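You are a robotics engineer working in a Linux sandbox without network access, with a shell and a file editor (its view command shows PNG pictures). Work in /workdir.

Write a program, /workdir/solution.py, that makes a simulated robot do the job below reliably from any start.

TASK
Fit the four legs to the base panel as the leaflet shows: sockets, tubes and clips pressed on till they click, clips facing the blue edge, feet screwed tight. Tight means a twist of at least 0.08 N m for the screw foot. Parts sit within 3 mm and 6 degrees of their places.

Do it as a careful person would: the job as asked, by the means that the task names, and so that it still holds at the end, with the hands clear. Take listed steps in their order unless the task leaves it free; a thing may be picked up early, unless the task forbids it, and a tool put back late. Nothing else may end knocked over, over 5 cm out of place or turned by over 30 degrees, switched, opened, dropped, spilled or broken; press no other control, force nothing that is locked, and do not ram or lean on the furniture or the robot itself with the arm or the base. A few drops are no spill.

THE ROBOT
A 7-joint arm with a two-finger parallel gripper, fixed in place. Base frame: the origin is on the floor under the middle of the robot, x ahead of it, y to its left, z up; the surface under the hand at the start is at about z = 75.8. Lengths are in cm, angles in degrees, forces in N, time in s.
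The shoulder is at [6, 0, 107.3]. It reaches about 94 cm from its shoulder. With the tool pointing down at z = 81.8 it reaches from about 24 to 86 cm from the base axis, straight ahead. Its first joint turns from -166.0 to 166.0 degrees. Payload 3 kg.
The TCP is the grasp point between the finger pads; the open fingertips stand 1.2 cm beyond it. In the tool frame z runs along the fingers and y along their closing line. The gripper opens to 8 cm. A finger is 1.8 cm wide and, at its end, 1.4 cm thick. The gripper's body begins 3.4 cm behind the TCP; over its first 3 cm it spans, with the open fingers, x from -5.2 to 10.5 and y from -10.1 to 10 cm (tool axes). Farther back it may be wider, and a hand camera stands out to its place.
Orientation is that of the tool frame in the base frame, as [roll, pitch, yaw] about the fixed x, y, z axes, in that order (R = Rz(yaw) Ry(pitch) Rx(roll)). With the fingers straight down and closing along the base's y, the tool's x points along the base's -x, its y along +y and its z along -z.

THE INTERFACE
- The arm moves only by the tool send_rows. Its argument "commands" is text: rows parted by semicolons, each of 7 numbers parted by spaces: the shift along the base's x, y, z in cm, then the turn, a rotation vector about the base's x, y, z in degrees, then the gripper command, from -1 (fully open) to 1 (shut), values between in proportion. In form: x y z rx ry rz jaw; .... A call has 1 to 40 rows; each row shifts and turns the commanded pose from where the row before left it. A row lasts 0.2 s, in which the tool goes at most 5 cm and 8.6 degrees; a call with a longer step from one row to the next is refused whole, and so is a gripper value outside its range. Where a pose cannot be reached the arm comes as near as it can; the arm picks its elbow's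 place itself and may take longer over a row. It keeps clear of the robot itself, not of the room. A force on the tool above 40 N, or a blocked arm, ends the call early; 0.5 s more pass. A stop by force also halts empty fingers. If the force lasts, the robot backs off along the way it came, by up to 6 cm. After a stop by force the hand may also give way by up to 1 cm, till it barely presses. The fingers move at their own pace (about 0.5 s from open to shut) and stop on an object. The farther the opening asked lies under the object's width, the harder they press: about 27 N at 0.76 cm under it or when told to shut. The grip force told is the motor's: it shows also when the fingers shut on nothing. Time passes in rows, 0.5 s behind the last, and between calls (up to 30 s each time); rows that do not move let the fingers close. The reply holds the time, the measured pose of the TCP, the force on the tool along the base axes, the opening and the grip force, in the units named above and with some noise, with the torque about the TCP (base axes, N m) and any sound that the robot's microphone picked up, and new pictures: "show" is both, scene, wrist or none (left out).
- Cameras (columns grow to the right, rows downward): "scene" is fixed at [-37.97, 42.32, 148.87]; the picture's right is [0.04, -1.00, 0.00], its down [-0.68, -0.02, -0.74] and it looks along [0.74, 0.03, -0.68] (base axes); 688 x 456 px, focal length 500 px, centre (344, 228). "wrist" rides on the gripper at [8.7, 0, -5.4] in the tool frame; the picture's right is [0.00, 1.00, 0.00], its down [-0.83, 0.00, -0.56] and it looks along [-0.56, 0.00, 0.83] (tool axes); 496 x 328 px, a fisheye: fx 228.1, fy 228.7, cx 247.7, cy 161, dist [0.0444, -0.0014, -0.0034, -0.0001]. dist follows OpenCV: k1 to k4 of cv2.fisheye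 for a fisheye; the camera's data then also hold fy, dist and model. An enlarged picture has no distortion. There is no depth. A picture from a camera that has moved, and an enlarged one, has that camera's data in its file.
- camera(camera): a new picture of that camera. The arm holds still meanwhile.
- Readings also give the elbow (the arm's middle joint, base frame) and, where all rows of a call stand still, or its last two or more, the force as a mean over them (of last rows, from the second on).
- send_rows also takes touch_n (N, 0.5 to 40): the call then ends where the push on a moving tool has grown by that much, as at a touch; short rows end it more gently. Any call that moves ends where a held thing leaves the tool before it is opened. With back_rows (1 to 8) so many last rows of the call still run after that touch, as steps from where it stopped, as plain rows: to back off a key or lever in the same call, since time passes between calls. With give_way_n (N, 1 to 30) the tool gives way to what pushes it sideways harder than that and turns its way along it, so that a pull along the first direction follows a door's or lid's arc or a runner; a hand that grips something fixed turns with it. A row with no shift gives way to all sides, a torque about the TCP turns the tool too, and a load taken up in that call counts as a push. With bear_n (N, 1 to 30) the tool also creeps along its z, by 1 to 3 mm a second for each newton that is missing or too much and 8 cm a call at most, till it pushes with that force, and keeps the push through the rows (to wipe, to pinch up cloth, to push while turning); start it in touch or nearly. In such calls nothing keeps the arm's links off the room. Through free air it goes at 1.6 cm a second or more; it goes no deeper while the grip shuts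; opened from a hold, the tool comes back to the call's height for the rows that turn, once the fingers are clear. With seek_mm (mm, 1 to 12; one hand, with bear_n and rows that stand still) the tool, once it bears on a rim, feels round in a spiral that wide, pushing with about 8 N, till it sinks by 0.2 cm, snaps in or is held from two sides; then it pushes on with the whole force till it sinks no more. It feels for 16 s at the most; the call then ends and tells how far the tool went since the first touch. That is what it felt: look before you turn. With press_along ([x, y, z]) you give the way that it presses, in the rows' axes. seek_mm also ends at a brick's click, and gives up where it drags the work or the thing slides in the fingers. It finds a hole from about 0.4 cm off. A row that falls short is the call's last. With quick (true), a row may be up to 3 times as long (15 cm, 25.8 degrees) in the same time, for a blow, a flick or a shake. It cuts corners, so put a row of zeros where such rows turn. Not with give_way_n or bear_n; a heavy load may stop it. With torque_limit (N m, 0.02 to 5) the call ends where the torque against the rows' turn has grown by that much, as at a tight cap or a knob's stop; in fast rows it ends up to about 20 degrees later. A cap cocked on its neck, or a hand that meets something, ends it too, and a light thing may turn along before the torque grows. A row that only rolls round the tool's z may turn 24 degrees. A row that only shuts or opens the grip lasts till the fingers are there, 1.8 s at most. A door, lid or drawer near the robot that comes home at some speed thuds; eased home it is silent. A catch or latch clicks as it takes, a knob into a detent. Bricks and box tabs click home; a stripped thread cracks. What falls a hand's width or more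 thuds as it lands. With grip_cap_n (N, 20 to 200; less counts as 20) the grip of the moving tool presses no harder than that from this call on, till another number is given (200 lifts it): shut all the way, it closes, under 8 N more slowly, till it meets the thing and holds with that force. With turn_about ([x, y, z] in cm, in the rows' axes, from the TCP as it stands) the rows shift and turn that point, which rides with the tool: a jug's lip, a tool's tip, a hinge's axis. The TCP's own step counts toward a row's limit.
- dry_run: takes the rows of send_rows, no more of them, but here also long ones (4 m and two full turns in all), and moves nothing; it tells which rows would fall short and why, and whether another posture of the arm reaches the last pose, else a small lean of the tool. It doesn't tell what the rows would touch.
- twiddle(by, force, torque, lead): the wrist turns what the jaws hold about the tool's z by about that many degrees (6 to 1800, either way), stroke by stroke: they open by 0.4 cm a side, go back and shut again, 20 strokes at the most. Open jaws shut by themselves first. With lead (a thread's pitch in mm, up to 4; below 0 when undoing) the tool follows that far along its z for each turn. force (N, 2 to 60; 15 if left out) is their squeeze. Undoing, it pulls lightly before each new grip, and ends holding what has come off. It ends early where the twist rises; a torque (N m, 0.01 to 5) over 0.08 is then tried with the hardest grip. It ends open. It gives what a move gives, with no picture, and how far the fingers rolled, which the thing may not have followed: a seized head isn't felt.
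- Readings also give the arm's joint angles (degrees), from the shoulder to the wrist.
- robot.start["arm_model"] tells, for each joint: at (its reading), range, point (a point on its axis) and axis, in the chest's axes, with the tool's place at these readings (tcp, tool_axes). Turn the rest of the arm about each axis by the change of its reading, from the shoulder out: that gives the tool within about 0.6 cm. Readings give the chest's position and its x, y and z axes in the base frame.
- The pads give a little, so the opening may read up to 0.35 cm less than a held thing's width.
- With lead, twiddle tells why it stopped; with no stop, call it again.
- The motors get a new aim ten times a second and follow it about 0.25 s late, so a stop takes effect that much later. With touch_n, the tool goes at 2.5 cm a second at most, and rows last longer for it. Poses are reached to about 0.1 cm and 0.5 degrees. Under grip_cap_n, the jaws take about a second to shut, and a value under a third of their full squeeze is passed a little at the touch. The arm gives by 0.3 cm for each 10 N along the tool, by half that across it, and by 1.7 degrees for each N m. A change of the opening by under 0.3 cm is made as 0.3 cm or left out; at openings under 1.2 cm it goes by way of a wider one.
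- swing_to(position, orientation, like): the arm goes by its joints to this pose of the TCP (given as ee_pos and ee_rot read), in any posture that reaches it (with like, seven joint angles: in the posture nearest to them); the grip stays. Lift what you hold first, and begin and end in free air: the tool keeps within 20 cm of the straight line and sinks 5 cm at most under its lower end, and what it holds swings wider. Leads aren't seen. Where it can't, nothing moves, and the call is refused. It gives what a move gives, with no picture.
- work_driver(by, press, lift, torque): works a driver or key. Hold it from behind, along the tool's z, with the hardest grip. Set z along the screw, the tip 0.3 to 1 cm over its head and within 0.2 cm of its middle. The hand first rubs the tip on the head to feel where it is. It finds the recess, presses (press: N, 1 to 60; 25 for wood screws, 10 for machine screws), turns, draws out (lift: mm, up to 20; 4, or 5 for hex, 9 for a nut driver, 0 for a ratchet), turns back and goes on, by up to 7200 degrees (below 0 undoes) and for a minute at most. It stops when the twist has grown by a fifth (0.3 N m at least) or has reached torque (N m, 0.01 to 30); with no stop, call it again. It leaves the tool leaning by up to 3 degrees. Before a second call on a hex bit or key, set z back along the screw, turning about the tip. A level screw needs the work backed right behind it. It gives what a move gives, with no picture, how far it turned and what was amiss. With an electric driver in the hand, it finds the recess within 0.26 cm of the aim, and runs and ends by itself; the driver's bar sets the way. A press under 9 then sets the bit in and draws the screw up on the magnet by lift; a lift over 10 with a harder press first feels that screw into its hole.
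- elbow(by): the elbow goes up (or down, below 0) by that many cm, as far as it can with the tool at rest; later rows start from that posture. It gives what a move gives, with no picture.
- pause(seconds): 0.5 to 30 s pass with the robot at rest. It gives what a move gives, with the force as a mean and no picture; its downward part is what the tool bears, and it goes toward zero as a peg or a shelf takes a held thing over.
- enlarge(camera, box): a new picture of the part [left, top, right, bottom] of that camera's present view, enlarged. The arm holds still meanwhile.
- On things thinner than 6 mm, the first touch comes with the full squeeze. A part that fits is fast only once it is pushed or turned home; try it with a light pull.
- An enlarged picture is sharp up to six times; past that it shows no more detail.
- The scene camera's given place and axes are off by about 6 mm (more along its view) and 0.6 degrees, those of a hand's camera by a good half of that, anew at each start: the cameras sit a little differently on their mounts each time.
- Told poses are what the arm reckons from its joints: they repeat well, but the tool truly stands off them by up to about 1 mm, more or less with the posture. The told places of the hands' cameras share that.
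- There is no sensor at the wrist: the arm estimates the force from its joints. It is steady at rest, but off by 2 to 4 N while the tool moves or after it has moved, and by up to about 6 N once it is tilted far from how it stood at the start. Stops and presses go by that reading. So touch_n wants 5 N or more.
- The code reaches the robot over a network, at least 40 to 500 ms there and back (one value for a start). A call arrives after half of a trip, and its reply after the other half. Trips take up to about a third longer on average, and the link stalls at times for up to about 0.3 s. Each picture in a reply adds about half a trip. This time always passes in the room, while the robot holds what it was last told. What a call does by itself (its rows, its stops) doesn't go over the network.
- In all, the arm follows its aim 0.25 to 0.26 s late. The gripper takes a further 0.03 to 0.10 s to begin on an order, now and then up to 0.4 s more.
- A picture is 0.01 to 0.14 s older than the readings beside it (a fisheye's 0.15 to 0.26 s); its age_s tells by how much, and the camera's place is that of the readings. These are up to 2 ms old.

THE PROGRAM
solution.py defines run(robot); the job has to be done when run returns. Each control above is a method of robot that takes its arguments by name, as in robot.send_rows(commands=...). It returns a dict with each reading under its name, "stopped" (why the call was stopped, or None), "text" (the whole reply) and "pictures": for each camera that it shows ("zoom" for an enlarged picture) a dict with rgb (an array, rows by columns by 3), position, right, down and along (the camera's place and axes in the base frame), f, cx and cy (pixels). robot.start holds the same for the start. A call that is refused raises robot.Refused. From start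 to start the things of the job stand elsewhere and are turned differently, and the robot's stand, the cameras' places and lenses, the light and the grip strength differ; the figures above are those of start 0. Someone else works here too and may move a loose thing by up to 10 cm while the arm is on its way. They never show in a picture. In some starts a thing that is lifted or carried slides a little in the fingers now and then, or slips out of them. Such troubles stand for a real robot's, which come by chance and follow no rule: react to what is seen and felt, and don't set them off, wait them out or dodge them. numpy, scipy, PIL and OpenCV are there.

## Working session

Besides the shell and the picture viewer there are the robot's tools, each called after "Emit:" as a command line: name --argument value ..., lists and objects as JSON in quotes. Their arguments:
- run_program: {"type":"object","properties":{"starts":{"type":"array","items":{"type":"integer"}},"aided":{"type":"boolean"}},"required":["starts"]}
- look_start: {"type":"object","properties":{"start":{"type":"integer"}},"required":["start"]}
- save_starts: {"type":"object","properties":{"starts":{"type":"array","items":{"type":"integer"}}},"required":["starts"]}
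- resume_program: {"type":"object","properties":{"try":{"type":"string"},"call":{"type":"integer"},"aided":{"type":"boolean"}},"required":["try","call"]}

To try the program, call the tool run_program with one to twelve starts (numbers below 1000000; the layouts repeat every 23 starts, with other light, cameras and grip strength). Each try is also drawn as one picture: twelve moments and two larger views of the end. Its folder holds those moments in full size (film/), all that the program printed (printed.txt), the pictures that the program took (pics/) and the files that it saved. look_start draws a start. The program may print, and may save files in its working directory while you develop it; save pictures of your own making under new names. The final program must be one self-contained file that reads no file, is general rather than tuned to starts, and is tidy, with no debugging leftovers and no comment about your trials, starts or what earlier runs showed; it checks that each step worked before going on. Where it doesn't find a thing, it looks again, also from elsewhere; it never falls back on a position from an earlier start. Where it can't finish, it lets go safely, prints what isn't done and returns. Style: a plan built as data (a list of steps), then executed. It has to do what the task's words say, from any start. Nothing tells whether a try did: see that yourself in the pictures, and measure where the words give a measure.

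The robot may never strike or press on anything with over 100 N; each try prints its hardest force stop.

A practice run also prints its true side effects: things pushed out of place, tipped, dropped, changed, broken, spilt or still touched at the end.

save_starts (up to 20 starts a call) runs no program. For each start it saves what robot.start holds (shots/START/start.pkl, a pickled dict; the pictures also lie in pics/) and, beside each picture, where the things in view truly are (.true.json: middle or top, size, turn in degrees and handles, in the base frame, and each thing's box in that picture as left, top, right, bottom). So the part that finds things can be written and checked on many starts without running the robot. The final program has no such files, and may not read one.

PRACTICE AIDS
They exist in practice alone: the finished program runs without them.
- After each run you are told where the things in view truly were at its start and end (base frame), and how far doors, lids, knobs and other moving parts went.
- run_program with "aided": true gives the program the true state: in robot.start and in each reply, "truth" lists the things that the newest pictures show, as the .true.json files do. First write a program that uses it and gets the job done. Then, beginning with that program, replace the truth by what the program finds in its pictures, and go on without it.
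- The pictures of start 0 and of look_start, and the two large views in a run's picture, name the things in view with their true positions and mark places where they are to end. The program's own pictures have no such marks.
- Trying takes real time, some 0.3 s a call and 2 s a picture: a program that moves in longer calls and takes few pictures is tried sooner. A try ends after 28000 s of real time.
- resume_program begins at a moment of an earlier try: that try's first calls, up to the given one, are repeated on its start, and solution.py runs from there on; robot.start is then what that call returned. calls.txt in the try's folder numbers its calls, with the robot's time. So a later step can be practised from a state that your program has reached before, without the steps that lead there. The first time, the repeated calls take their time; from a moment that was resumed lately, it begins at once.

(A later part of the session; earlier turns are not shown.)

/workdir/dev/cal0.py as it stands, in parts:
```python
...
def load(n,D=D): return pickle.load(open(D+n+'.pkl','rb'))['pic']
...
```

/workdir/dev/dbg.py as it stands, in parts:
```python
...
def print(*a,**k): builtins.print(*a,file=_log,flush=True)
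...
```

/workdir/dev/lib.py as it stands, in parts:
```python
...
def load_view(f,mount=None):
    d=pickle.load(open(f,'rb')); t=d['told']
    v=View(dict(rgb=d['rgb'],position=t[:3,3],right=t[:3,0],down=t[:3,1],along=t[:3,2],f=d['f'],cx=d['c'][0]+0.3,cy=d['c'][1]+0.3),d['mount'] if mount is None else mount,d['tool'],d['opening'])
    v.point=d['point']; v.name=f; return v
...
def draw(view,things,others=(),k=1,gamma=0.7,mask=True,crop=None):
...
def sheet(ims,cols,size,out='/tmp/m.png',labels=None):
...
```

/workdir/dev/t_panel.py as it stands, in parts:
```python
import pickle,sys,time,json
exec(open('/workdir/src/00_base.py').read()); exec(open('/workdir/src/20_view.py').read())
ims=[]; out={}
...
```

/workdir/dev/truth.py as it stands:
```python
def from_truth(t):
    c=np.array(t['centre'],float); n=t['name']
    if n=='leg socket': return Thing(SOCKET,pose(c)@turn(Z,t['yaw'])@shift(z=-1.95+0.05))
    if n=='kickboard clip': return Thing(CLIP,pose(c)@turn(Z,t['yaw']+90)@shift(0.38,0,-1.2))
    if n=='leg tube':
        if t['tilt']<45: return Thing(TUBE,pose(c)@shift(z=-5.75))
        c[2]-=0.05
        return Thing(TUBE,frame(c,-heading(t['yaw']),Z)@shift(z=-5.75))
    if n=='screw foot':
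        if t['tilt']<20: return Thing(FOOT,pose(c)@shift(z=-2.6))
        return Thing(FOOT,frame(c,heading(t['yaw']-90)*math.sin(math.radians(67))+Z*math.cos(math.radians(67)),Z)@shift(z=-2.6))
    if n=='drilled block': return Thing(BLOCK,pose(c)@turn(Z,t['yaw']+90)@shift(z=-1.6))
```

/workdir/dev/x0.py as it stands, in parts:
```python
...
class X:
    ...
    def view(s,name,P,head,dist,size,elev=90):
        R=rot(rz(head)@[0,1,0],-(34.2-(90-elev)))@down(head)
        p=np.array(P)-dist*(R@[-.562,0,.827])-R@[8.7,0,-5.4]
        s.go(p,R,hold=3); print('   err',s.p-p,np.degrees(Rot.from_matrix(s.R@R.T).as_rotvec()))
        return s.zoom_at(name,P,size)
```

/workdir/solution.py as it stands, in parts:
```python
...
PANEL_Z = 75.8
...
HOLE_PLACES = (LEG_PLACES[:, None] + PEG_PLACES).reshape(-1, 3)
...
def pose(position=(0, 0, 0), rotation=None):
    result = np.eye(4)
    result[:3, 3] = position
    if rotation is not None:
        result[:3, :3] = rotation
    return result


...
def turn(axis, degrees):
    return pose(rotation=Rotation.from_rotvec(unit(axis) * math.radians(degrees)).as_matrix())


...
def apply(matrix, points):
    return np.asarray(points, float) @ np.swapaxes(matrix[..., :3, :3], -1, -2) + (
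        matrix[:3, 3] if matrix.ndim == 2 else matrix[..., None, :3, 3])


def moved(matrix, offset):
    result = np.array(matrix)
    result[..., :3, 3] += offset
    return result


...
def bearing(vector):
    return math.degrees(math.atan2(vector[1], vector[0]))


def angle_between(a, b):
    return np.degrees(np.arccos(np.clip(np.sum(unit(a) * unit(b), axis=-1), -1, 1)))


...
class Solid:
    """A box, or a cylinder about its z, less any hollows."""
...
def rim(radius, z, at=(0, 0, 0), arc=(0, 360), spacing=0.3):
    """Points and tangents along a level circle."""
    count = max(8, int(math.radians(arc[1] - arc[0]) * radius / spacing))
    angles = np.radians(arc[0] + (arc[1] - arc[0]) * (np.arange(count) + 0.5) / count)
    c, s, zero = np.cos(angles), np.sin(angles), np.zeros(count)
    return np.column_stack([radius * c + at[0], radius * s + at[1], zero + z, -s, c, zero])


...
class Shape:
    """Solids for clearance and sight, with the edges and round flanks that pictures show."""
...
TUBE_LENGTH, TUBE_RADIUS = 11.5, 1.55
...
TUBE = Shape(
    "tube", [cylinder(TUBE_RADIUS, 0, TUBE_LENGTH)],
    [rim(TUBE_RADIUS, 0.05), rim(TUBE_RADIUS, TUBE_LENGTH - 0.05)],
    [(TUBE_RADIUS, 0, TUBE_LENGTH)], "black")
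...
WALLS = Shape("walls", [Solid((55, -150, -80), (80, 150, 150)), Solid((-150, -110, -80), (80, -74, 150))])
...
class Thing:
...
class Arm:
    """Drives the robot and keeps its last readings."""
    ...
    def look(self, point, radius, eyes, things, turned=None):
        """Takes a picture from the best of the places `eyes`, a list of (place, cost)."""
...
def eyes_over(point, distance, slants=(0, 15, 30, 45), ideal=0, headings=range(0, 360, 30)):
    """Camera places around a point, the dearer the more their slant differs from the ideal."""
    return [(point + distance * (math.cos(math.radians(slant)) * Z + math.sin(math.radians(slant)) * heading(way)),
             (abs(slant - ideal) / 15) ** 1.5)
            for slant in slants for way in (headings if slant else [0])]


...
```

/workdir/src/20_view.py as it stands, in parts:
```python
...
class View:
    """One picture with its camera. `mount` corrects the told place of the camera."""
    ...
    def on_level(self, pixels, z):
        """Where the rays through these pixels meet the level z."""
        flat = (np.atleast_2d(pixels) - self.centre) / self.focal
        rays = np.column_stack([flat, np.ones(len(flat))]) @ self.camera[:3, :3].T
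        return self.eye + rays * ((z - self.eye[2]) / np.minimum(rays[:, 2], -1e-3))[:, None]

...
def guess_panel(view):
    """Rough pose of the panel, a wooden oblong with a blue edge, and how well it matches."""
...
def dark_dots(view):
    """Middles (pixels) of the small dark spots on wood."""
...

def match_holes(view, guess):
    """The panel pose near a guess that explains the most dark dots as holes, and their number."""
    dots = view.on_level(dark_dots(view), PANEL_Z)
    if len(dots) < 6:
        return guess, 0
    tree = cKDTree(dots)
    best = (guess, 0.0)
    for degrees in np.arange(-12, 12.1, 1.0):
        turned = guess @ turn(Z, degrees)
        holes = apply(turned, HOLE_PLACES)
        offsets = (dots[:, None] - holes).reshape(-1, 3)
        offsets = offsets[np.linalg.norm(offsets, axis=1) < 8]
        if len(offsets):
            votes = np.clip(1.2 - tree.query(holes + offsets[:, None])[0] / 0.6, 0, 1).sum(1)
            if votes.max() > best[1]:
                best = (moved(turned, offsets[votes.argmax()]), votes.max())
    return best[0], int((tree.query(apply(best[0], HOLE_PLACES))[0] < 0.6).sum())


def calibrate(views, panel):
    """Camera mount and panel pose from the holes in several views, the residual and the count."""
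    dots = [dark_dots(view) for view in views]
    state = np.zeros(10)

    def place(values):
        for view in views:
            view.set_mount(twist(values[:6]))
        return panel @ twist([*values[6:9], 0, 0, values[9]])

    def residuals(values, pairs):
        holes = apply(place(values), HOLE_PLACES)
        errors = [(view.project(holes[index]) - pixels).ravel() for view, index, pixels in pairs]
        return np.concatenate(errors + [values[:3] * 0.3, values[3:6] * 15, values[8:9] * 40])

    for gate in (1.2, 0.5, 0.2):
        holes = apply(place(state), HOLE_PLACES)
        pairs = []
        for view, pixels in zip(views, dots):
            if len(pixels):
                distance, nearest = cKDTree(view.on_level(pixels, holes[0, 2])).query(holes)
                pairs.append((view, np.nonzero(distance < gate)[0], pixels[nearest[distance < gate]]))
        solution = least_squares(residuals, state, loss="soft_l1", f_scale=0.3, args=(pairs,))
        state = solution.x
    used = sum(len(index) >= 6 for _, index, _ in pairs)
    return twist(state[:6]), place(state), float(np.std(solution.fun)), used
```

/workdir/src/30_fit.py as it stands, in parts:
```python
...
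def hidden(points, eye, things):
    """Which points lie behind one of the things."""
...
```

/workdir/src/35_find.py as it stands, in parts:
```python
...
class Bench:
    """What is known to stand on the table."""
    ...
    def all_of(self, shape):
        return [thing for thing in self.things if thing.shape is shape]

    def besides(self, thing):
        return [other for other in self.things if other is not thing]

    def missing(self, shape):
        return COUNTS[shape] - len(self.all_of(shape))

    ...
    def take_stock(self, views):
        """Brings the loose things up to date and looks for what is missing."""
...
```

View /tmp/m.png

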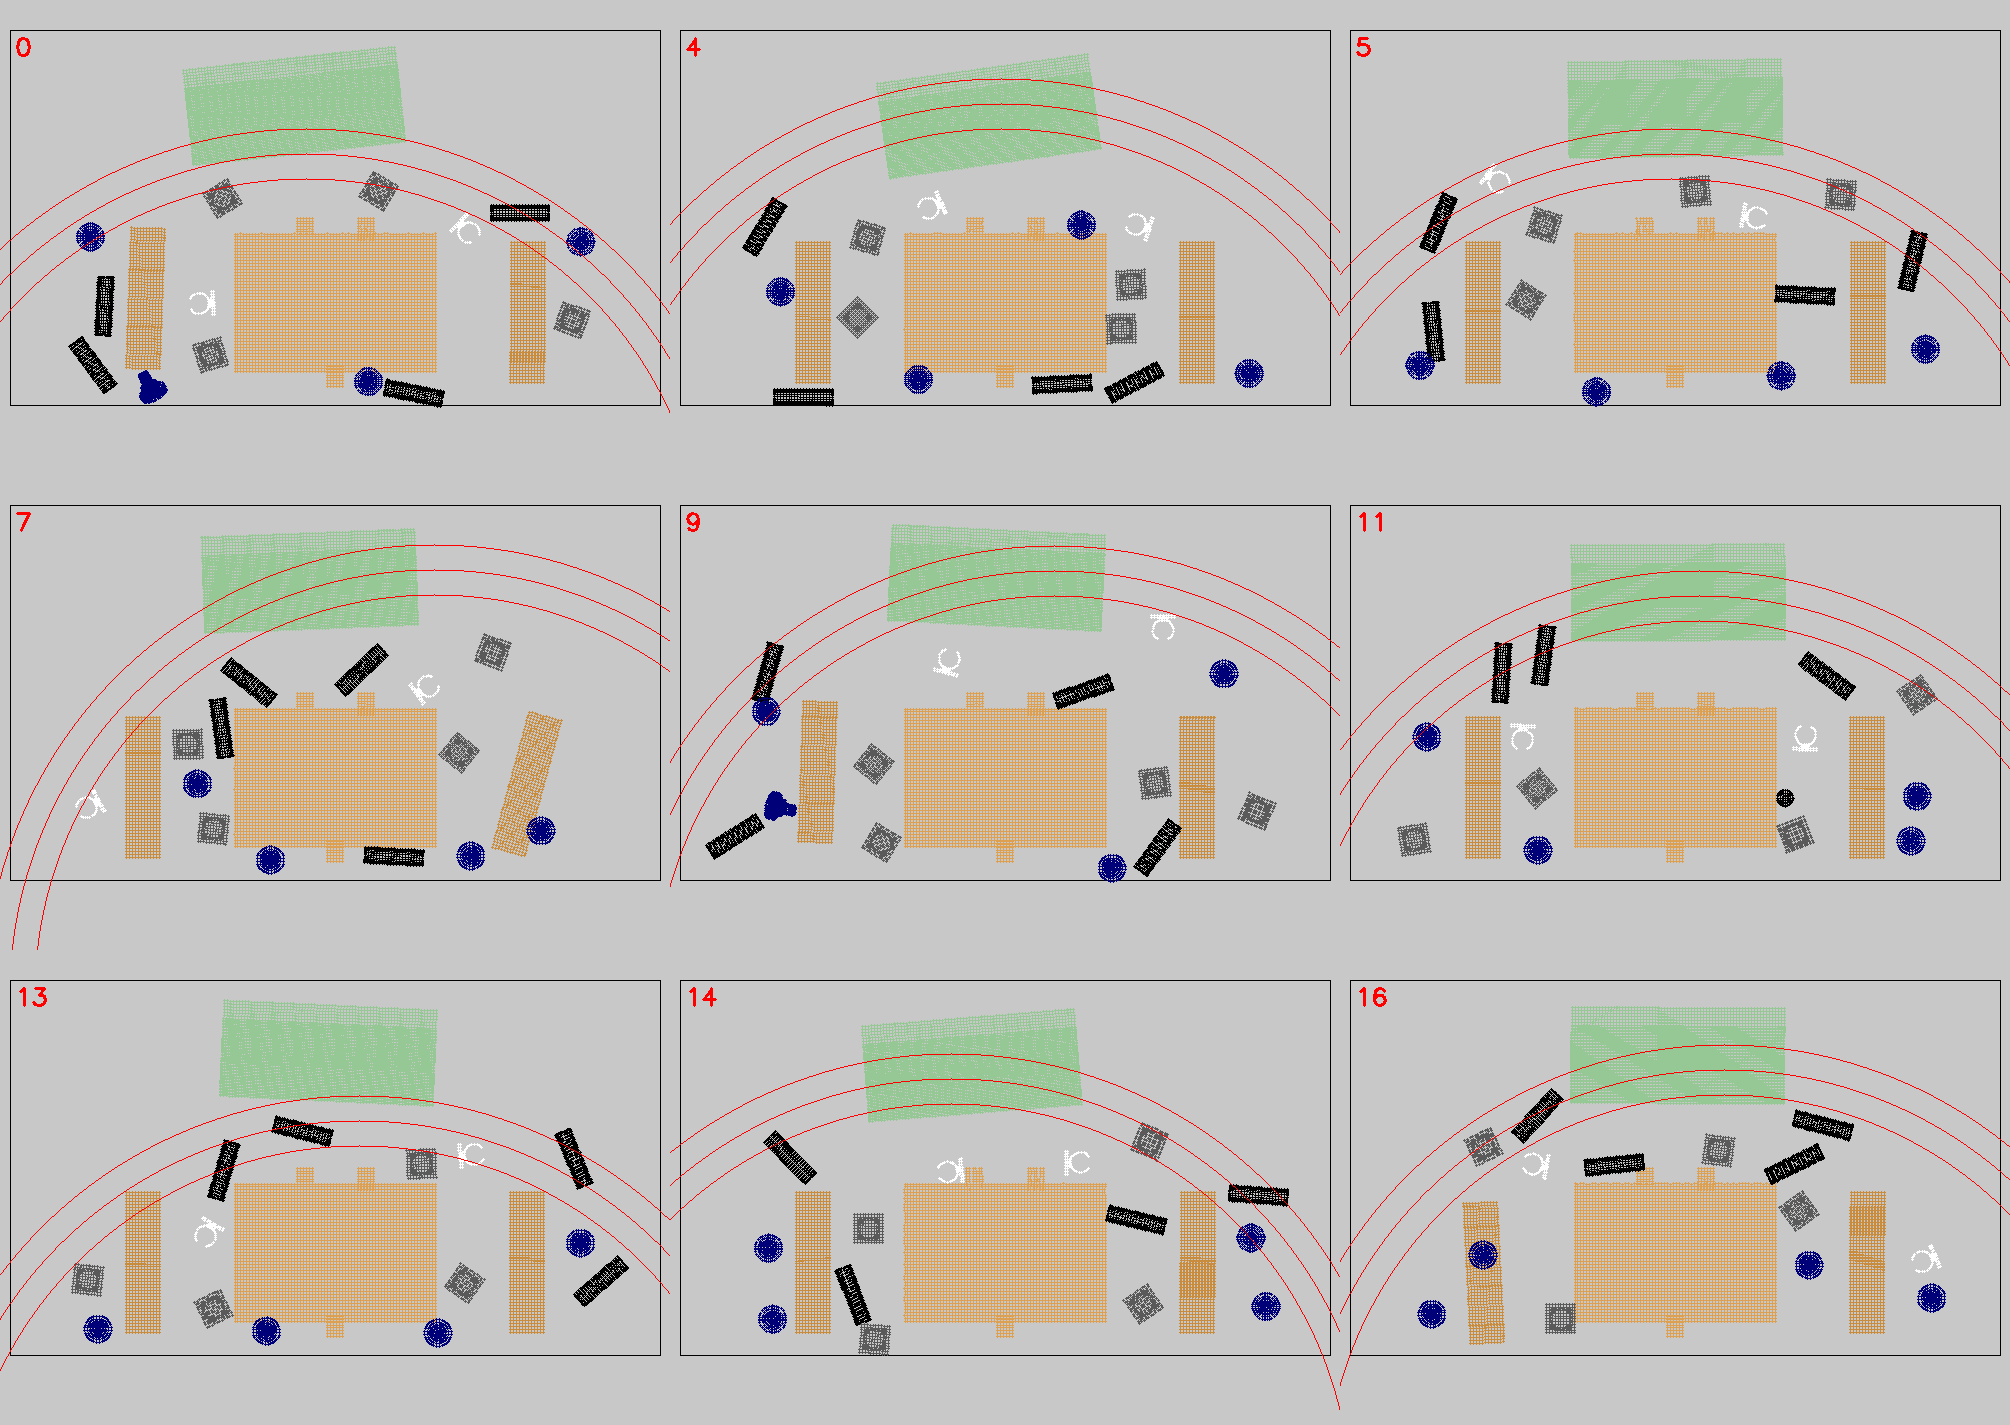

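```bash
cd /workdir; python - <<'E'
f='src/20_view.py'; s=open(f).read()
old=s[s.index("def match_holes"):s.index("def calibrate")]
new='''def match_holes(view, guess):
    """The panel pose near a guess that explains the most dark dots as holes, and their number."""
    pixels = dark_dots(view)
    best = (guess, 0, 0.0)
    for depth in (-1.0, 0.0, 1.0) if len(pixels) >= 6 else ():
        dots = view.on_level(pixels, PANEL_Z + depth) - depth * Z
        tree = cKDTree(dots)
        for degrees in np.arange(-12, 12.1, 1.0):
            turned = guess @ turn(Z, degrees)
            holes = apply(turned, HOLE_PLACES)
            offsets = (dots[:, None] - holes).reshape(-1, 3)
            offsets = offsets[np.linalg.norm(offsets, axis=1) < 8]
            if len(offsets):
                misses = tree.query(holes + offsets[:, None])[0]
                votes = np.clip(1.2 - misses / 0.6, 0, 1).sum(1)
                top = votes.argmax()
                if votes[top] > best[2]:
                    best = (moved(turned, offsets[top]), int((misses[top] < 0.6).sum()), votes[top])
    return best[:2]


'''
s=s.replace(old,new); open(f,'w').write(s)
E
cat > dev/e8.py <<'E'
def run(robot):
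    arm=Arm(robot); t0=time.time()
    panel,sc=guess_panel(View(robot.start['pictures']['scene']))
    keep=Thing(Shape('zone',[Solid((20,-45,-2),(55,50,32)),Solid((-21,-65,-2),(35,65,11))]),panel)
    things=[keep,Thing(WALLS,panel)]
    b=bearing(panel[:3,0]); views=[]
    for u,v,h,rad,slant,roll in((-3,0,34,22,0,0),(-5,10,25,14,0,120),(-5,-10,25,14,0,240),(0,0,32,22,25,180)):
        p=apply(panel,[u,v,0])
        views.append(arm.look(p,rad,eyes_over(p,h,(0,12,25),slant),things,b+roll))
        if len(views)==1: panel,n=match_holes(views[0],panel); print('holes',n,sc)
    arm.mount,panel,res,used=calibrate(views,panel); print('cal',arm.mount[:3,3],res,used,panel[:3,3],bearing(panel[:3,0]))
    for u,vs in((-10,(-46,-23,0,23,46)),(16,(44,22,0,-22,-44))):
        for v in vs:
            p=apply(panel,[u,v,0])
            try: views.append(arm.look(p,24,eyes_over(p,36),things))
            except Trouble as e: print('no look',u,v,e)
    arm.mount,panel,res,used=calibrate(views,panel); print('cal',arm.mount[:3,3],res,used,panel[:3,3],bearing(panel[:3,0]))
    print('T',time.time()-t0)
    bench=Bench(panel); bench.take_stock(views); print('T',time.time()-t0,[bench.missing(s) for s in COUNTS])
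    ends=[]
    for t in bench.all_of(TUBE):
        for z,sg in((0,-1),(TUBE_LENGTH,1)):
            p=apply(t.pose,[0,0,z]); out=sg*t.pose[:3,2]
            if out[2]<-0.5: continue
            eyes=[(e,c+(angle_between(e-p,out)/35)**2) for d in(17,24) for e,c in eyes_over(p,d,(0,20,35,50,65),50,range(0,360,15)) if angle_between(e-p,out)<62 and not hidden(p+rim(1.5,0)[:,:3]*[1,1,0]+0.5*out,e,bench.besides(t)).any()]
            try:
                if eyes: v=arm.look(p,6,eyes,bench.things); ends.append((v.n,t.pose,z))
                else: print('no eyes')
            except Trouble as e: print('no look',p,e)
    pickle.dump(dict(panel=panel,mount=arm.mount,start=robot.start,nviews=len(views),ends=ends,layout=[(t.shape.name,t.pose) for t in bench.things]),open('cal.pkl','wb'))
    print('T',time.time()-t0)
E
cat src/*.py dev/dbg.py dev/e8.py > solution.py
```

```text
(no output)
```

Emit:
run_program --starts '[1,2,3,6,10,12,15,17,18,19]'

```text
start 1: the program ran to its end; ended at 140 s after 85 calls; force stops 0; side effects: none; picture: runs/012_start1/film.png
truly, at the start (base frame, cm): leg socket middle [41.3, 52.6, 75.9], turned 52.0 degrees; leg socket middle [41.1, -47.0, 75.9], turned 178.0 degrees; leg socket middle [43.3, 27.3, 75.9], turned -43.0 degrees; leg socket middle [71.8, -41.2, 75.9], turned -106.0 degrees; leg tube middle [69.7, 24.0, 75.6], turned 104.0 degrees; leg tube middle [68.5, -10.1, 75.6], turned 41.0 degrees; leg tube middle [56.1, 26.0, 75.6], turned 161.0 degrees; leg tube middle [51.3, -26.3, 75.6], turned -118.0 degrees; kickboard clip middle [69.7, 7.6, 75.2], turned -60.0 degrees; kickboard clip middle [62.8, -24.9, 75.2], turned 23.0 degrees; screw foot middle [50.1, 51.5, 76.6], turned 103.0 degrees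; screw foot middle [34.1, -23.0, 76.6], turned 19.0 degrees; screw foot middle [58.7, 48.2, 76.6], turned 133.0 degrees; screw foot middle [55.3, -50.0, 76.6], turned 114.0 degrees; drilled block middle [47.5, 38.5, 75.6], turned -90.0 degrees
truly, at the end (base frame, cm): leg socket middle [41.3, 52.6, 75.9], turned 52.0 degrees; leg socket middle [41.1, -47.0, 75.9], turned 178.0 degrees; leg socket middle [43.3, 27.3, 75.9], turned -43.0 degrees; leg socket middle [71.8, -41.2, 75.9], turned -106.0 degrees; leg tube middle [69.7, 24.0, 75.6], turned 104.0 degrees; leg tube middle [68.5, -10.1, 75.6], turned 41.0 degrees; leg tube middle [56.1, 26.0, 75.6], turned 161.0 degrees; leg tube middle [51.3, -26.3, 75.6], turned -118.0 degrees; kickboard clip middle [69.7, 7.6, 75.2], turned -60.0 degrees; kickboard clip middle [62.8, -24.9, 75.2], turned 23.0 degrees; screw foot middle [50.1, 51.5, 76.6], turned 103.0 degrees; screw foot middle [34.1, -23.0, 76.6], turned 19.0 degrees; screw foot middle [58.7, 48.2, 76.6], turned 133.0 degrees; screw foot middle [55.3, -50.0, 76.6], turned 114.0 degrees; leaflet middle [88.4, -1.9, 87.3], turned -97.0 degrees

start 2: the program ran to its end; ended at 125 s after 77 calls; force stops 0; side effects: none; picture: runs/012_start2/film.png
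truly, at the start (base frame, cm): leg socket middle [13.7, 45.6, 75.9], turned -46.0 degrees; leg socket middle [49.4, 7.4, 75.9], turned -40.0 degrees; leg socket middle [50.4, 57.1, 75.9], turned -62.0 degrees; leg socket middle [58.9, 18.2, 75.9], turned -110.0 degrees; leg tube middle [-4.1, 55.5, 75.6], turned -167.0 degrees; leg tube middle [64.0, -8.8, 75.5], turned -106.0 degrees; leg tube middle [13.8, 78.1, 75.6], turned -100.0 degrees; leg tube middle [70.1, -6.0, 75.6], turned 169.0 degrees; kickboard clip middle [30.7, 66.1, 75.2], turned -167.0 degrees; kickboard clip middle [82.0, 30.0, 75.2], turned 55.0 degrees; screw foot middle [21.8, 33.5, 76.6], turned 15.0 degrees; screw foot middle [77.9, -1.6, 76.6], turned 22.0 degrees; screw foot middle [2.6, 68.7, 76.6], turned -32.0 degrees; screw foot middle [82.9, 9.6, 76.6], turned -41.0 degrees; drilled block middle [67.9, 6.4, 75.6], turned -45.0 degrees
truly, at the end (base frame, cm): leg socket middle [13.7, 45.6, 75.9], turned -46.0 degrees; leg socket middle [49.4, 7.4, 75.9], turned -40.0 degrees; leg socket middle [50.4, 57.1, 75.9], turned -62.0 degrees; leg socket middle [58.9, 18.2, 75.9], turned -110.0 degrees; leg tube middle [-4.1, 55.5, 75.6], turned -167.0 degrees; leg tube middle [64.0, -8.8, 75.5], turned -106.0 degrees; leg tube middle [70.1, -6.0, 75.6], turned 169.0 degrees; kickboard clip middle [82.0, 30.0, 75.2], turned 55.0 degrees; screw foot middle [21.8, 33.5, 76.6], turned 15.0 degrees; screw foot middle [77.9, -1.6, 76.6], turned 22.0 degrees; screw foot middle [2.6, 68.7, 76.6], turned -32.0 degrees; screw foot middle [82.9, 9.6, 76.6], turned -41.0 degrees; drilled block middle [67.9, 6.4, 75.6], turned -45.0 degrees

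start 3: the program ran to its end; ended at 137 s after 82 calls; force stops 0; side effects: none; picture: runs/012_start3/film.png
truly, at the start (base frame, cm): leg socket middle [42.7, 54.7, 75.9], turned -97.0 degrees; leg socket middle [42.0, -23.0, 75.9], turned 65.0 degrees; leg socket middle [62.5, 29.0, 75.9], turned 153.0 degrees; leg socket middle [52.4, -24.5, 75.9], turned -48.0 degrees; leg tube middle [38.6, 35.1, 75.6], turned 124.0 degrees; leg tube middle [36.8, -44.6, 75.6], turned -146.0 degrees; leg tube middle [76.7, 42.5, 75.6], turned 119.0 degrees; leg tube middle [73.7, -13.0, 75.6], turned 141.0 degrees; kickboard clip middle [75.4, 12.0, 75.2], turned 161.0 degrees; kickboard clip middle [69.0, -25.7, 75.2], turned 175.0 degrees; screw foot middle [51.8, 32.3, 76.6], turned -117.0 degrees; screw foot middle [74.8, -36.0, 76.6], turned -148.0 degrees; screw foot middle [56.8, 56.0, 76.6], turned 15.0 degrees; screw foot middle [52.3, -41.8, 76.6], turned -75.0 degrees; drilled block middle [52.5, 43.5, 75.6], turned -90.0 degrees
truly, at the end (base frame, cm): leg socket middle [42.7, 54.7, 75.9], turned -97.0 degrees; leg socket middle [42.0, -23.0, 75.9], turned 65.0 degrees; leg socket middle [62.5, 29.0, 75.9], turned 153.0 degrees; leg socket middle [52.4, -24.5, 75.9], turned -48.0 degrees; leg tube middle [38.6, 35.1, 75.6], turned 124.0 degrees; leg tube middle [36.8, -44.6, 75.6], turned -146.0 degrees; leg tube middle [73.7, -13.0, 75.6], turned 141.0 degrees; kickboard clip middle [75.4, 12.0, 75.2], turned 161.0 degrees; kickboard clip middle [69.0, -25.7, 75.2], turned 175.0 degrees; screw foot middle [51.8, 32.3, 76.6], turned -117.0 degrees; screw foot middle [74.8, -36.0, 76.6], turned -148.0 degrees; screw foot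 middle [52.3, -41.8, 76.6], turned -75.0 degrees; leaflet middle [93.0, 4.0, 87.3], turned -96.0 degrees; drilled block middle [52.5, -33.5, 75.6], turned -90.0 degrees

start 6: the program ran to its end; ended at 142 s after 81 calls; force stops 0; side effects: none; picture: runs/012_start6/film.png
truly, at the start (base frame, cm): leg socket middle [10.3, 40.2, 75.9], turned 82.0 degrees; leg socket middle [72.5, -9.2, 75.9], turned 62.0 degrees; leg socket middle [18.8, 50.7, 75.9], turned -128.0 degrees; leg socket middle [58.8, 16.1, 75.9], turned 141.0 degrees; leg tube middle [34.6, 57.9, 75.6], turned 147.0 degrees; leg tube middle [45.8, 4.0, 75.6], turned -14.0 degrees; leg tube middle [5.4, 63.9, 75.6], turned 31.0 degrees; leg tube middle [80.6, 1.9, 75.6], turned 113.0 degrees; kickboard clip middle [23.5, 77.3, 75.2], turned 95.0 degrees; kickboard clip middle [67.2, 21.4, 75.2], turned -95.0 degrees; screw foot middle [-2.8, 51.6, 76.6], turned 82.0 degrees; screw foot middle [83.5, 22.8, 76.6], turned -138.0 degrees; screw foot middle [15.2, 32.2, 76.6], turned -164.0 degrees; screw foot middle [58.9, -0.3, 77.2], turned -44.0 degrees; drilled block middle [61.3, 2.3, 75.6], turned -44.0 degrees
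truly, at the end (base frame, cm): leg socket middle [10.3, 40.2, 75.9], turned 82.0 degrees; leg socket middle [18.8, 50.7, 75.9], turned -128.0 degrees; leg socket middle [58.8, 16.1, 75.9], turned 141.0 degrees; leg tube middle [34.6, 57.9, 75.6], turned 147.0 degrees; leg tube middle [45.8, 4.0, 75.6], turned -14.0 degrees; leg tube middle [5.4, 63.9, 75.6], turned 31.0 degrees; leg tube middle [80.6, 1.9, 75.6], turned 113.0 degrees; kickboard clip middle [23.5, 77.3, 75.2], turned 95.0 degrees; kickboard clip middle [67.2, 21.4, 75.2], turned -95.0 degrees; screw foot middle [-2.8, 51.6, 76.6], turned 82.0 degrees; screw foot middle [15.2, 32.2, 76.6], turned -164.0 degrees; drilled block middle [11.1, 56.4, 75.6], turned -51.0 degrees

start 10: the program ran to its end; ended at 133 s after 76 calls; force stops 0; side effects: none; picture: runs/012_start10/film.png
truly, at the start (base frame, cm): leg socket middle [20.2, 52.3, 75.9], turned 165.0 degrees; leg socket middle [55.6, 6.9, 75.9], turned 14.0 degrees; leg socket middle [26.4, 62.9, 75.9], turned 60.0 degrees; leg socket middle [68.3, -8.8, 75.9], turned 171.0 degrees; leg tube middle [34.6, 75.8, 75.6], turned -5.0 degrees; leg tube middle [69.9, 20.5, 75.6], turned 45.0 degrees; leg tube middle [31.2, 57.8, 75.5], turned 113.0 degrees; leg tube middle [55.2, 14.8, 75.6], turned -32.0 degrees; kickboard clip middle [53.8, 49.0, 75.2], turned 134.0 degrees; kickboard clip middle [87.2, 17.9, 75.2], turned -74.0 degrees; screw foot middle [0.5, 60.5, 76.6], turned -58.0 degrees; screw foot middle [40.4, 12.2, 76.6], turned 172.0 degrees; screw foot middle [20.4, 34.5, 76.6], turned 143.0 degrees; screw foot middle [65.1, 34.6, 76.6], turned 65.0 degrees; drilled block middle [9.4, 61.8, 75.6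], turned -43.0 degrees
truly, at the end (base frame, cm): leg socket middle [20.2, 52.3, 75.9], turned 165.0 degrees; leg socket middle [55.6, 6.9, 75.9], turned 14.0 degrees; leg socket middle [26.4, 62.9, 75.9], turned 60.0 degrees; leg socket middle [68.3, -8.8, 75.9], turned 171.0 degrees; leg tube middle [34.6, 75.8, 75.6], turned -5.0 degrees; leg tube middle [69.9, 20.5, 75.6], turned 45.0 degrees; leg tube middle [31.2, 57.8, 75.5], turned 113.0 degrees; leg tube middle [55.2, 14.8, 75.6], turned -32.0 degrees; kickboard clip middle [87.2, 17.9, 75.2], turned -74.0 degrees; screw foot middle [0.5, 60.5, 76.6], turned -58.0 degrees; screw foot middle [40.4, 12.2, 76.6], turned 172.0 degrees; screw foot middle [20.4, 34.5, 76.6], turned 143.0 degrees; drilled block middle [67.9, 6.4, 75.6], turned -45.0 degrees; leaflet middle [69.1, 64.5, 87.3], turned -51.0 degrees

start 12: the program ran to its end; ended at 128 s after 71 calls; force stops 0; side effects: none; picture: runs/012_start12/film.png
truly, at the start (base frame, cm): leg socket middle [23.6, 69.1, 75.9], turned 12.0 degrees; leg socket middle [45.9, 11.3, 75.9], turned -37.0 degrees; leg socket middle [45.3, 62.5, 75.9], turned 151.0 degrees; leg socket middle [60.4, 30.3, 75.9], turned 101.0 degrees; leg tube middle [12.8, 41.6, 75.6], turned -40.0 degrees; leg tube middle [66.2, 42.4, 75.6], turned 124.0 degrees; leg tube middle [22.4, 83.7, 75.6], turned 93.0 degrees; leg tube middle [52.4, 20.1, 75.6], turned 68.0 degrees; kickboard clip middle [18.7, 59.6, 75.2], turned 139.0 degrees; kickboard clip middle [56.2, 48.9, 75.2], turned -2.0 degrees; screw foot middle [-9.4, 66.9, 76.6], turned 99.0 degrees; screw foot middle [74.3, 7.7, 76.6], turned 61.0 degrees; screw foot middle [0.8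, 78.6, 76.6], turned 15.0 degrees; screw foot middle [58.1, 3.5, 76.6], turned 54.0 degrees; drilled block middle [60.8, 13.4, 75.6], turned -45.0 degrees
truly, at the end (base frame, cm): leg socket middle [23.6, 69.1, 75.9], turned 12.0 degrees; leg socket middle [45.9, 11.3, 75.9], turned -37.0 degrees; leg socket middle [45.3, 62.5, 75.9], turned 151.0 degrees; leg socket middle [60.4, 30.3, 75.9], turned 101.0 degrees; leg tube middle [12.8, 41.6, 75.6], turned -40.0 degrees; leg tube middle [66.2, 42.4, 75.6], turned 124.0 degrees; leg tube middle [22.4, 83.7, 75.6], turned 93.0 degrees; leg tube middle [52.4, 20.1, 75.6], turned 68.0 degrees; kickboard clip middle [18.7, 59.6, 75.2], turned 139.0 degrees; kickboard clip middle [56.2, 48.9, 75.2], turned -2.0 degrees; screw foot middle [-9.4, 66.9, 76.6], turned 99.0 degrees; screw foot middle [74.3, 7.7, 76.6], turned 61.0 degrees; screw foot middle [0.8, 78.6, 76.6], turned 15.0 degrees; screw foot middle [58.1, 3.5, 76.6], turned 54.0 degrees; drilled block middle [6.4, 67.9, 75.6], turned -45.0 degrees

start 15: the program ran to its end; ended at 129 s after 71 calls; force stops 0; side effects: none; picture: runs/012_start15/film.png
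truly, at the start (base frame, cm): leg socket middle [45.4, 33.1, 75.9], turned 13.0 degrees; leg socket middle [57.8, -24.3, 75.9], turned -146.0 degrees; leg socket middle [57.2, 31.4, 75.9], turned -41.0 degrees; leg socket middle [81.5, -31.0, 75.9], turned -111.0 degrees; leg tube middle [79.0, 22.7, 75.6], turned -111.0 degrees; leg tube middle [43.3, -7.5, 75.6], turned -89.0 degrees; leg tube middle [87.4, 34.2, 75.6], turned 2.0 degrees; leg tube middle [80.9, -19.5, 75.6], turned -61.0 degrees; kickboard clip middle [66.9, 31.5, 75.2], turned 54.0 degrees; kickboard clip middle [62.3, -41.7, 75.2], turned 137.0 degrees; screw foot middle [50.2, 52.4, 76.6], turned -110.0 degrees; screw foot middle [49.4, -43.6, 76.6], turned -53.0 degrees; screw foot middle [44.3, 24.1, 76.6], turned 156.0 degrees; screw foot middle [71.2, -19.0, 76.6], turned 43.0 degrees; drilled block middle [57.5, -33.5, 75.6], turned -90.0 degrees
truly, at the end (base frame, cm): leg socket middle [45.4, 33.1, 75.9], turned 13.0 degrees; leg socket middle [57.8, -24.3, 75.9], turned -146.0 degrees; leg socket middle [57.2, 31.4, 75.9], turned -41.0 degrees; leg socket middle [81.5, -31.0, 75.9], turned -111.0 degrees; leg tube middle [79.0, 22.7, 75.6], turned -111.0 degrees; leg tube middle [43.3, -7.5, 75.6], turned -89.0 degrees; leg tube middle [87.4, 34.2, 75.6], turned 2.0 degrees; leg tube middle [80.9, -19.5, 75.6], turned -61.0 degrees; kickboard clip middle [66.9, 31.5, 75.2], turned 54.0 degrees; kickboard clip middle [62.3, -41.7, 75.2], turned 137.0 degrees; screw foot middle [50.2, 52.4, 76.6], turned -110.0 degrees; screw foot middle [49.4, -43.6, 76.6], turned -53.0 degrees; screw foot middle [44.3, 24.1, 76.6], turned 156.0 degrees; screw foot middle [71.2, -19.0, 76.6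], turned 43.0 degrees; drilled block middle [57.5, 43.5, 75.6], turned -90.0 degrees

start 17: the program ran to its end; ended at 157 s after 75 calls; force stops 0; side effects: none; picture: runs/012_start17/film.png
truly, at the start (base frame, cm): leg socket middle [39.2, 35.6, 75.9], turned 102.0 degrees; leg socket middle [51.6, -14.9, 75.9], turned -21.0 degrees; leg socket middle [59.3, 38.6, 75.9], turned -149.0 degrees; leg socket middle [76.3, -11.7, 75.9], turned -149.0 degrees; leg tube middle [53.4, 32.5, 75.5], turned 97.0 degrees; leg tube middle [39.5, -11.6, 75.6], turned -12.0 degrees; leg tube middle [36.0, 46.0, 75.6], turned 86.0 degrees; leg tube middle [37.7, -18.3, 75.6], turned 36.0 degrees; kickboard clip middle [74.7, 22.3, 75.2], turned -14.0 degrees; kickboard clip middle [74.2, 7.7, 75.2], turned -166.0 degrees; screw foot middle [47.0, 60.2, 76.6], turned 109.0 degrees; screw foot middle [50.0, -40.5, 76.6], turned 46.0 degrees; screw foot middle [37.8, 26.6, 76.6], turned 115.0 degrees; screw foot middle [62.7, -19.8, 76.6], turned -14.0 degrees; drilled block middle [52.5, -28.5, 75.6], turned -90.0 degrees
truly, at the end (base frame, cm): leg socket middle [39.2, 35.6, 75.9], turned 102.0 degrees; leg socket middle [59.3, 38.6, 75.9], turned -149.0 degrees; leg socket middle [76.3, -11.7, 75.9], turned -149.0 degrees; leg tube middle [53.4, 32.5, 75.5], turned 97.0 degrees; leg tube middle [39.5, -11.6, 75.6], turned -12.0 degrees; leg tube middle [36.0, 46.0, 75.6], turned 86.0 degrees; leg tube middle [37.7, -18.3, 75.6], turned 36.0 degrees; kickboard clip middle [74.7, 22.3, 75.2], turned -14.0 degrees; kickboard clip middle [74.2, 7.7, 75.2], turned -166.0 degrees; screw foot middle [47.0, 60.2, 76.6], turned 109.0 degrees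; screw foot middle [50.0, -40.5, 76.6], turned 46.0 degrees; screw foot middle [37.8, 26.6, 76.6], turned 115.0 degrees; screw foot middle [62.7, -19.8, 76.6], turned -14.0 degrees; drilled block middle [52.5, 48.5, 75.6], turned -90.0 degrees

start 18: the program ran to its end; ended at 134 s after 78 calls; force stops 0; side effects: none; picture: runs/012_start18/film.png
truly, at the start (base frame, cm): leg socket middle [43.6, 35.0, 75.9], turned 175.0 degrees; leg socket middle [35.3, -24.8, 75.9], turned 71.0 degrees; leg socket middle [56.8, 33.1, 75.9], turned 41.0 degrees; leg socket middle [47.0, -24.6, 75.9], turned 41.0 degrees; leg tube middle [68.0, 44.7, 75.6], turned 72.0 degrees; leg tube middle [76.6, -34.1, 75.6], turned -82.0 degrees; leg tube middle [31.2, 42.2, 75.6], turned -84.0 degrees; leg tube middle [79.7, -19.1, 75.6], turned -16.0 degrees; kickboard clip middle [68.9, 13.5, 75.2], turned -34.0 degrees; kickboard clip middle [62.9, -22.3, 75.2], turned 13.0 degrees; screw foot middle [51.1, 55.7, 76.6], turned 135.0 degrees; screw foot middle [38.0, -39.0, 76.6], turned -112.0 degrees; screw foot middle [66.4, 29.3, 76.6], turned -21.0 degrees; screw foot middle [48.7, -41.8, 76.6], turned 81.0 degrees; drilled block middle [47.5, 43.5, 75.6], turned -90.0 degrees
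truly, at the end (base frame, cm): leg socket middle [43.6, 35.0, 75.9], turned 175.0 degrees; leg socket middle [35.3, -24.8, 75.9], turned 71.0 degrees; leg socket middle [56.8, 33.1, 75.9], turned 41.0 degrees; leg socket middle [47.0, -24.6, 75.9], turned 41.0 degrees; leg tube middle [68.0, 44.7, 75.6], turned 72.0 degrees; leg tube middle [76.6, -34.1, 75.6], turned -82.0 degrees; leg tube middle [31.2, 42.2, 75.6], turned -84.0 degrees; leg tube middle [79.7, -19.1, 75.6], turned -16.0 degrees; kickboard clip middle [68.9, 13.5, 75.2], turned -34.0 degrees; kickboard clip middle [62.9, -22.3, 75.2], turned 13.0 degrees; screw foot middle [51.1, 55.7, 76.6], turned 135.0 degrees; screw foot middle [38.0, -39.0, 76.6], turned -112.0 degrees; screw foot middle [66.4, 29.3, 76.6], turned -21.0 degrees; screw foot middle [48.7, -41.8, 76.6], turned 81.0 degrees; drilled block middle [47.5, 43.5, 75.6], turned -90.0 degrees

start 19: the program ran to its end; ended at 120 s after 54 calls; force stops 0; side effects: none; picture: runs/012_start19/film.png
truly, at the start (base frame, cm): leg socket middle [72.0, 15.0, 75.9], turned -61.0 degrees; leg socket middle [52.2, -55.4, 75.9], turned -172.0 degrees; leg socket middle [60.4, 23.2, 75.9], turned -43.0 degrees; leg socket middle [73.3, -19.7, 75.9], turned 100.0 degrees; leg tube middle [65.9, 36.2, 75.6], turned 19.0 degrees; leg tube middle [39.2, -31.2, 75.5], turned 0.0 degrees; leg tube middle [50.6, 45.8, 75.6], turned -150.0 degrees; leg tube middle [72.4, -36.2, 75.6], turned -152.0 degrees; kickboard clip middle [71.5, 1.4, 75.2], turned 165.0 degrees; kickboard clip middle [59.1, -28.8, 75.2], turned -6.0 degrees; screw foot middle [47.5, 18.6, 76.6], turned 53.0 degrees; screw foot middle [33.4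, -17.1, 76.6], turned -105.0 degrees; screw foot middle [38.1, 46.4, 76.6], turned -81.0 degrees; screw foot middle [48.5, -28.2, 76.6], turned 15.0 degrees; drilled block middle [47.5, 33.5, 75.6], turned -90.0 degrees
truly, at the end (base frame, cm): leg socket middle [72.0, 15.0, 75.9], turned -61.0 degrees; leg socket middle [52.2, -55.4, 75.9], turned -172.0 degrees; leg socket middle [73.3, -19.7, 75.9], turned 100.0 degrees; leg tube middle [65.9, 36.2, 75.6], turned 19.0 degrees; leg tube middle [39.2, -31.2, 75.5], turned 0.0 degrees; leg tube middle [50.6, 45.8, 75.6], turned -150.0 degrees; kickboard clip middle [71.5, 1.4, 75.2], turned 165.0 degrees; kickboard clip middle [59.1, -28.8, 75.2], turned -6.0 degrees; screw foot middle [47.5, 18.6, 76.6], turned 53.0 degrees; screw foot middle [33.4, -17.1, 76.6], turned -105.0 degrees; screw foot middle [38.1, 46.4, 76.6], turned -81.0 degrees; screw foot middle [48.5, -28.2, 76.6], turned 15.0 degrees; drilled block middle [47.5, -43.5, 75.6], turned -90.0 degrees
```

```bash
cd /workdir; for n in 1 2 3 6 10 12 15 17 18 19; do echo $n $(grep -E '^(holes|cal|T |no )' runs/012_start$n/log.txt | sed -E 's/([0-9]\.[0-9]{2})[0-9]+/\1/g' | cut -c1-42 | tr '\n' '|'); done
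cat > dev/t_ends.py <<'E'
exec(open('/workdir/dev/lib.py').read())
ims=[];lab=[]
for n in (1,2,3,6,10,12,15,17,18,19):
    d=f'/workdir/runs/012_start{n}'; cal=pickle.load(open(d+'/cal.pkl','rb'))
    pickle.dump(cal['layout'],open(f'/workdir/dev/layout{n}.pkl','wb'))
    for k,p,z in cal['ends']:
        v=load_view(d+'/v%03d.pkl'%k); t=fit(Thing(TUBE,p),[v])
        e=apply(t.pose,[0,0,z]); im=draw(v,[],mask=False,gamma=0.55,crop=(e,2.6)); ims.append(im); lab.append('%d/%d %.2f %d'%(n,k,t.score,angle_between(v.eye-e,t.pose[:3,2]*(1 if z else -1))))
sheet(ims,10,150,labels=lab)
E
python dev/t_ends.py
```

```text
1 holes 16 1.37|cal [-0.06 -0.34 0.14] 0.55 4 [50.01 -0.0|cal [-0.06 -0.23 0.17] 0.45 10 [50. -0.|T 69.58|T 237.10 [0, 0, 0, 0, 0]|T 281.53|
2 holes 16 1.36|cal [-0.45 0.13 0.42] 0.39 4 [42.41 35.4|cal [-0.47 0.1 0.41] 0.33 10 [42.41 35.|T 49.39|T 189.02 [0, 0, 0, 0, 0]|no look [14.71 83.75 75.6 ] there is no pl|T 246.78|
3 holes 16 1.74|cal [ 0.05 -0.03 0.48] 0.56 4 [54.84 5.0|cal [0.23 0. 0.46] 0.53 10 [54.84 5.02 |T 57.21|T 222.05 [0, 0, 0, 0, 0]|T 276.50|
6 holes 16 1.28|cal [-0. 0.16 -0.02] 0.14 4 [38.93 31.8|cal [-0.03 0.14 -0.01] 0.25 10 [38.93 31.|T 68.95|T 217.93 [0, 0, 0, 0, 0]|T 266.14|
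10 holes 16 1.35|cal [-0.33 -0. 0.95] 0.18 4 [42.37 35.4|cal [-0.34 -0.02 0.95] 0.16 10 [42.37 35.|T 54.03|T 223.55 [0, 0, 0, 0, 0]|T 273.86|
12 holes 16 1.44|cal [-0.01 -0.14 -0.09] 0.15 4 [35.42 42.5|cal [-0.02 -0.17 -0.09] 0.20 10 [35.42 42.|T 58.81|T 229.19 [0, 0, 0, 0, 0]|no look [22.12 89.55 75.57] there is no pl|T 269.11|
15 holes 16 1.53|cal [-0.3 -0.14 0.17] 0.14 4 [59.98 5.0|cal [-0.27 -0.13 0.17] 0.17 10 [59.98 5.|T 59.29|T 222.22 [0, 0, 0, 0, 0]|no look [93.11 34.52 75.59] there is no pl|T 269.14|
17 holes 16 1.62|cal [-0.1 0.12 0.22] 0.35 4 [54.98 10.0|cal [-0.11 0.11 0.2 ] 0.30 10 [54.98 10.|T 69.58|T 218.44 [0, 0, 0, 0, 0]|T 269.14|
18 holes 16 1.54|cal [ 0.26 0.03 -0.48] 0.14 4 [49.99 4.9|cal [ 0.23 0.12 -0.44] 0.32 10 [49.99 4.|T 63.92|T 231.61 [0, 0, 0, 0, 0]|no look [ 85.21 -20.77 75.5 ] there is no|T 271.42|
19 holes 16 1.38|cal [-0.27 -0.09 -0.58] 0.34 4 [49.97 -5.0|no look 16 22 there is no place to look fr|no look 16 0 there is no place to look fro|no look 16 -22 there is no place to look f|no look 16 -44 there is no place to look f|cal [-0.23 -0.12 -0.61] 0.33 7 [49.97 -5.0|T 49.89|T 148.11 [1, 1, 1, 0, 0]|no eyes|T 192.10|
```

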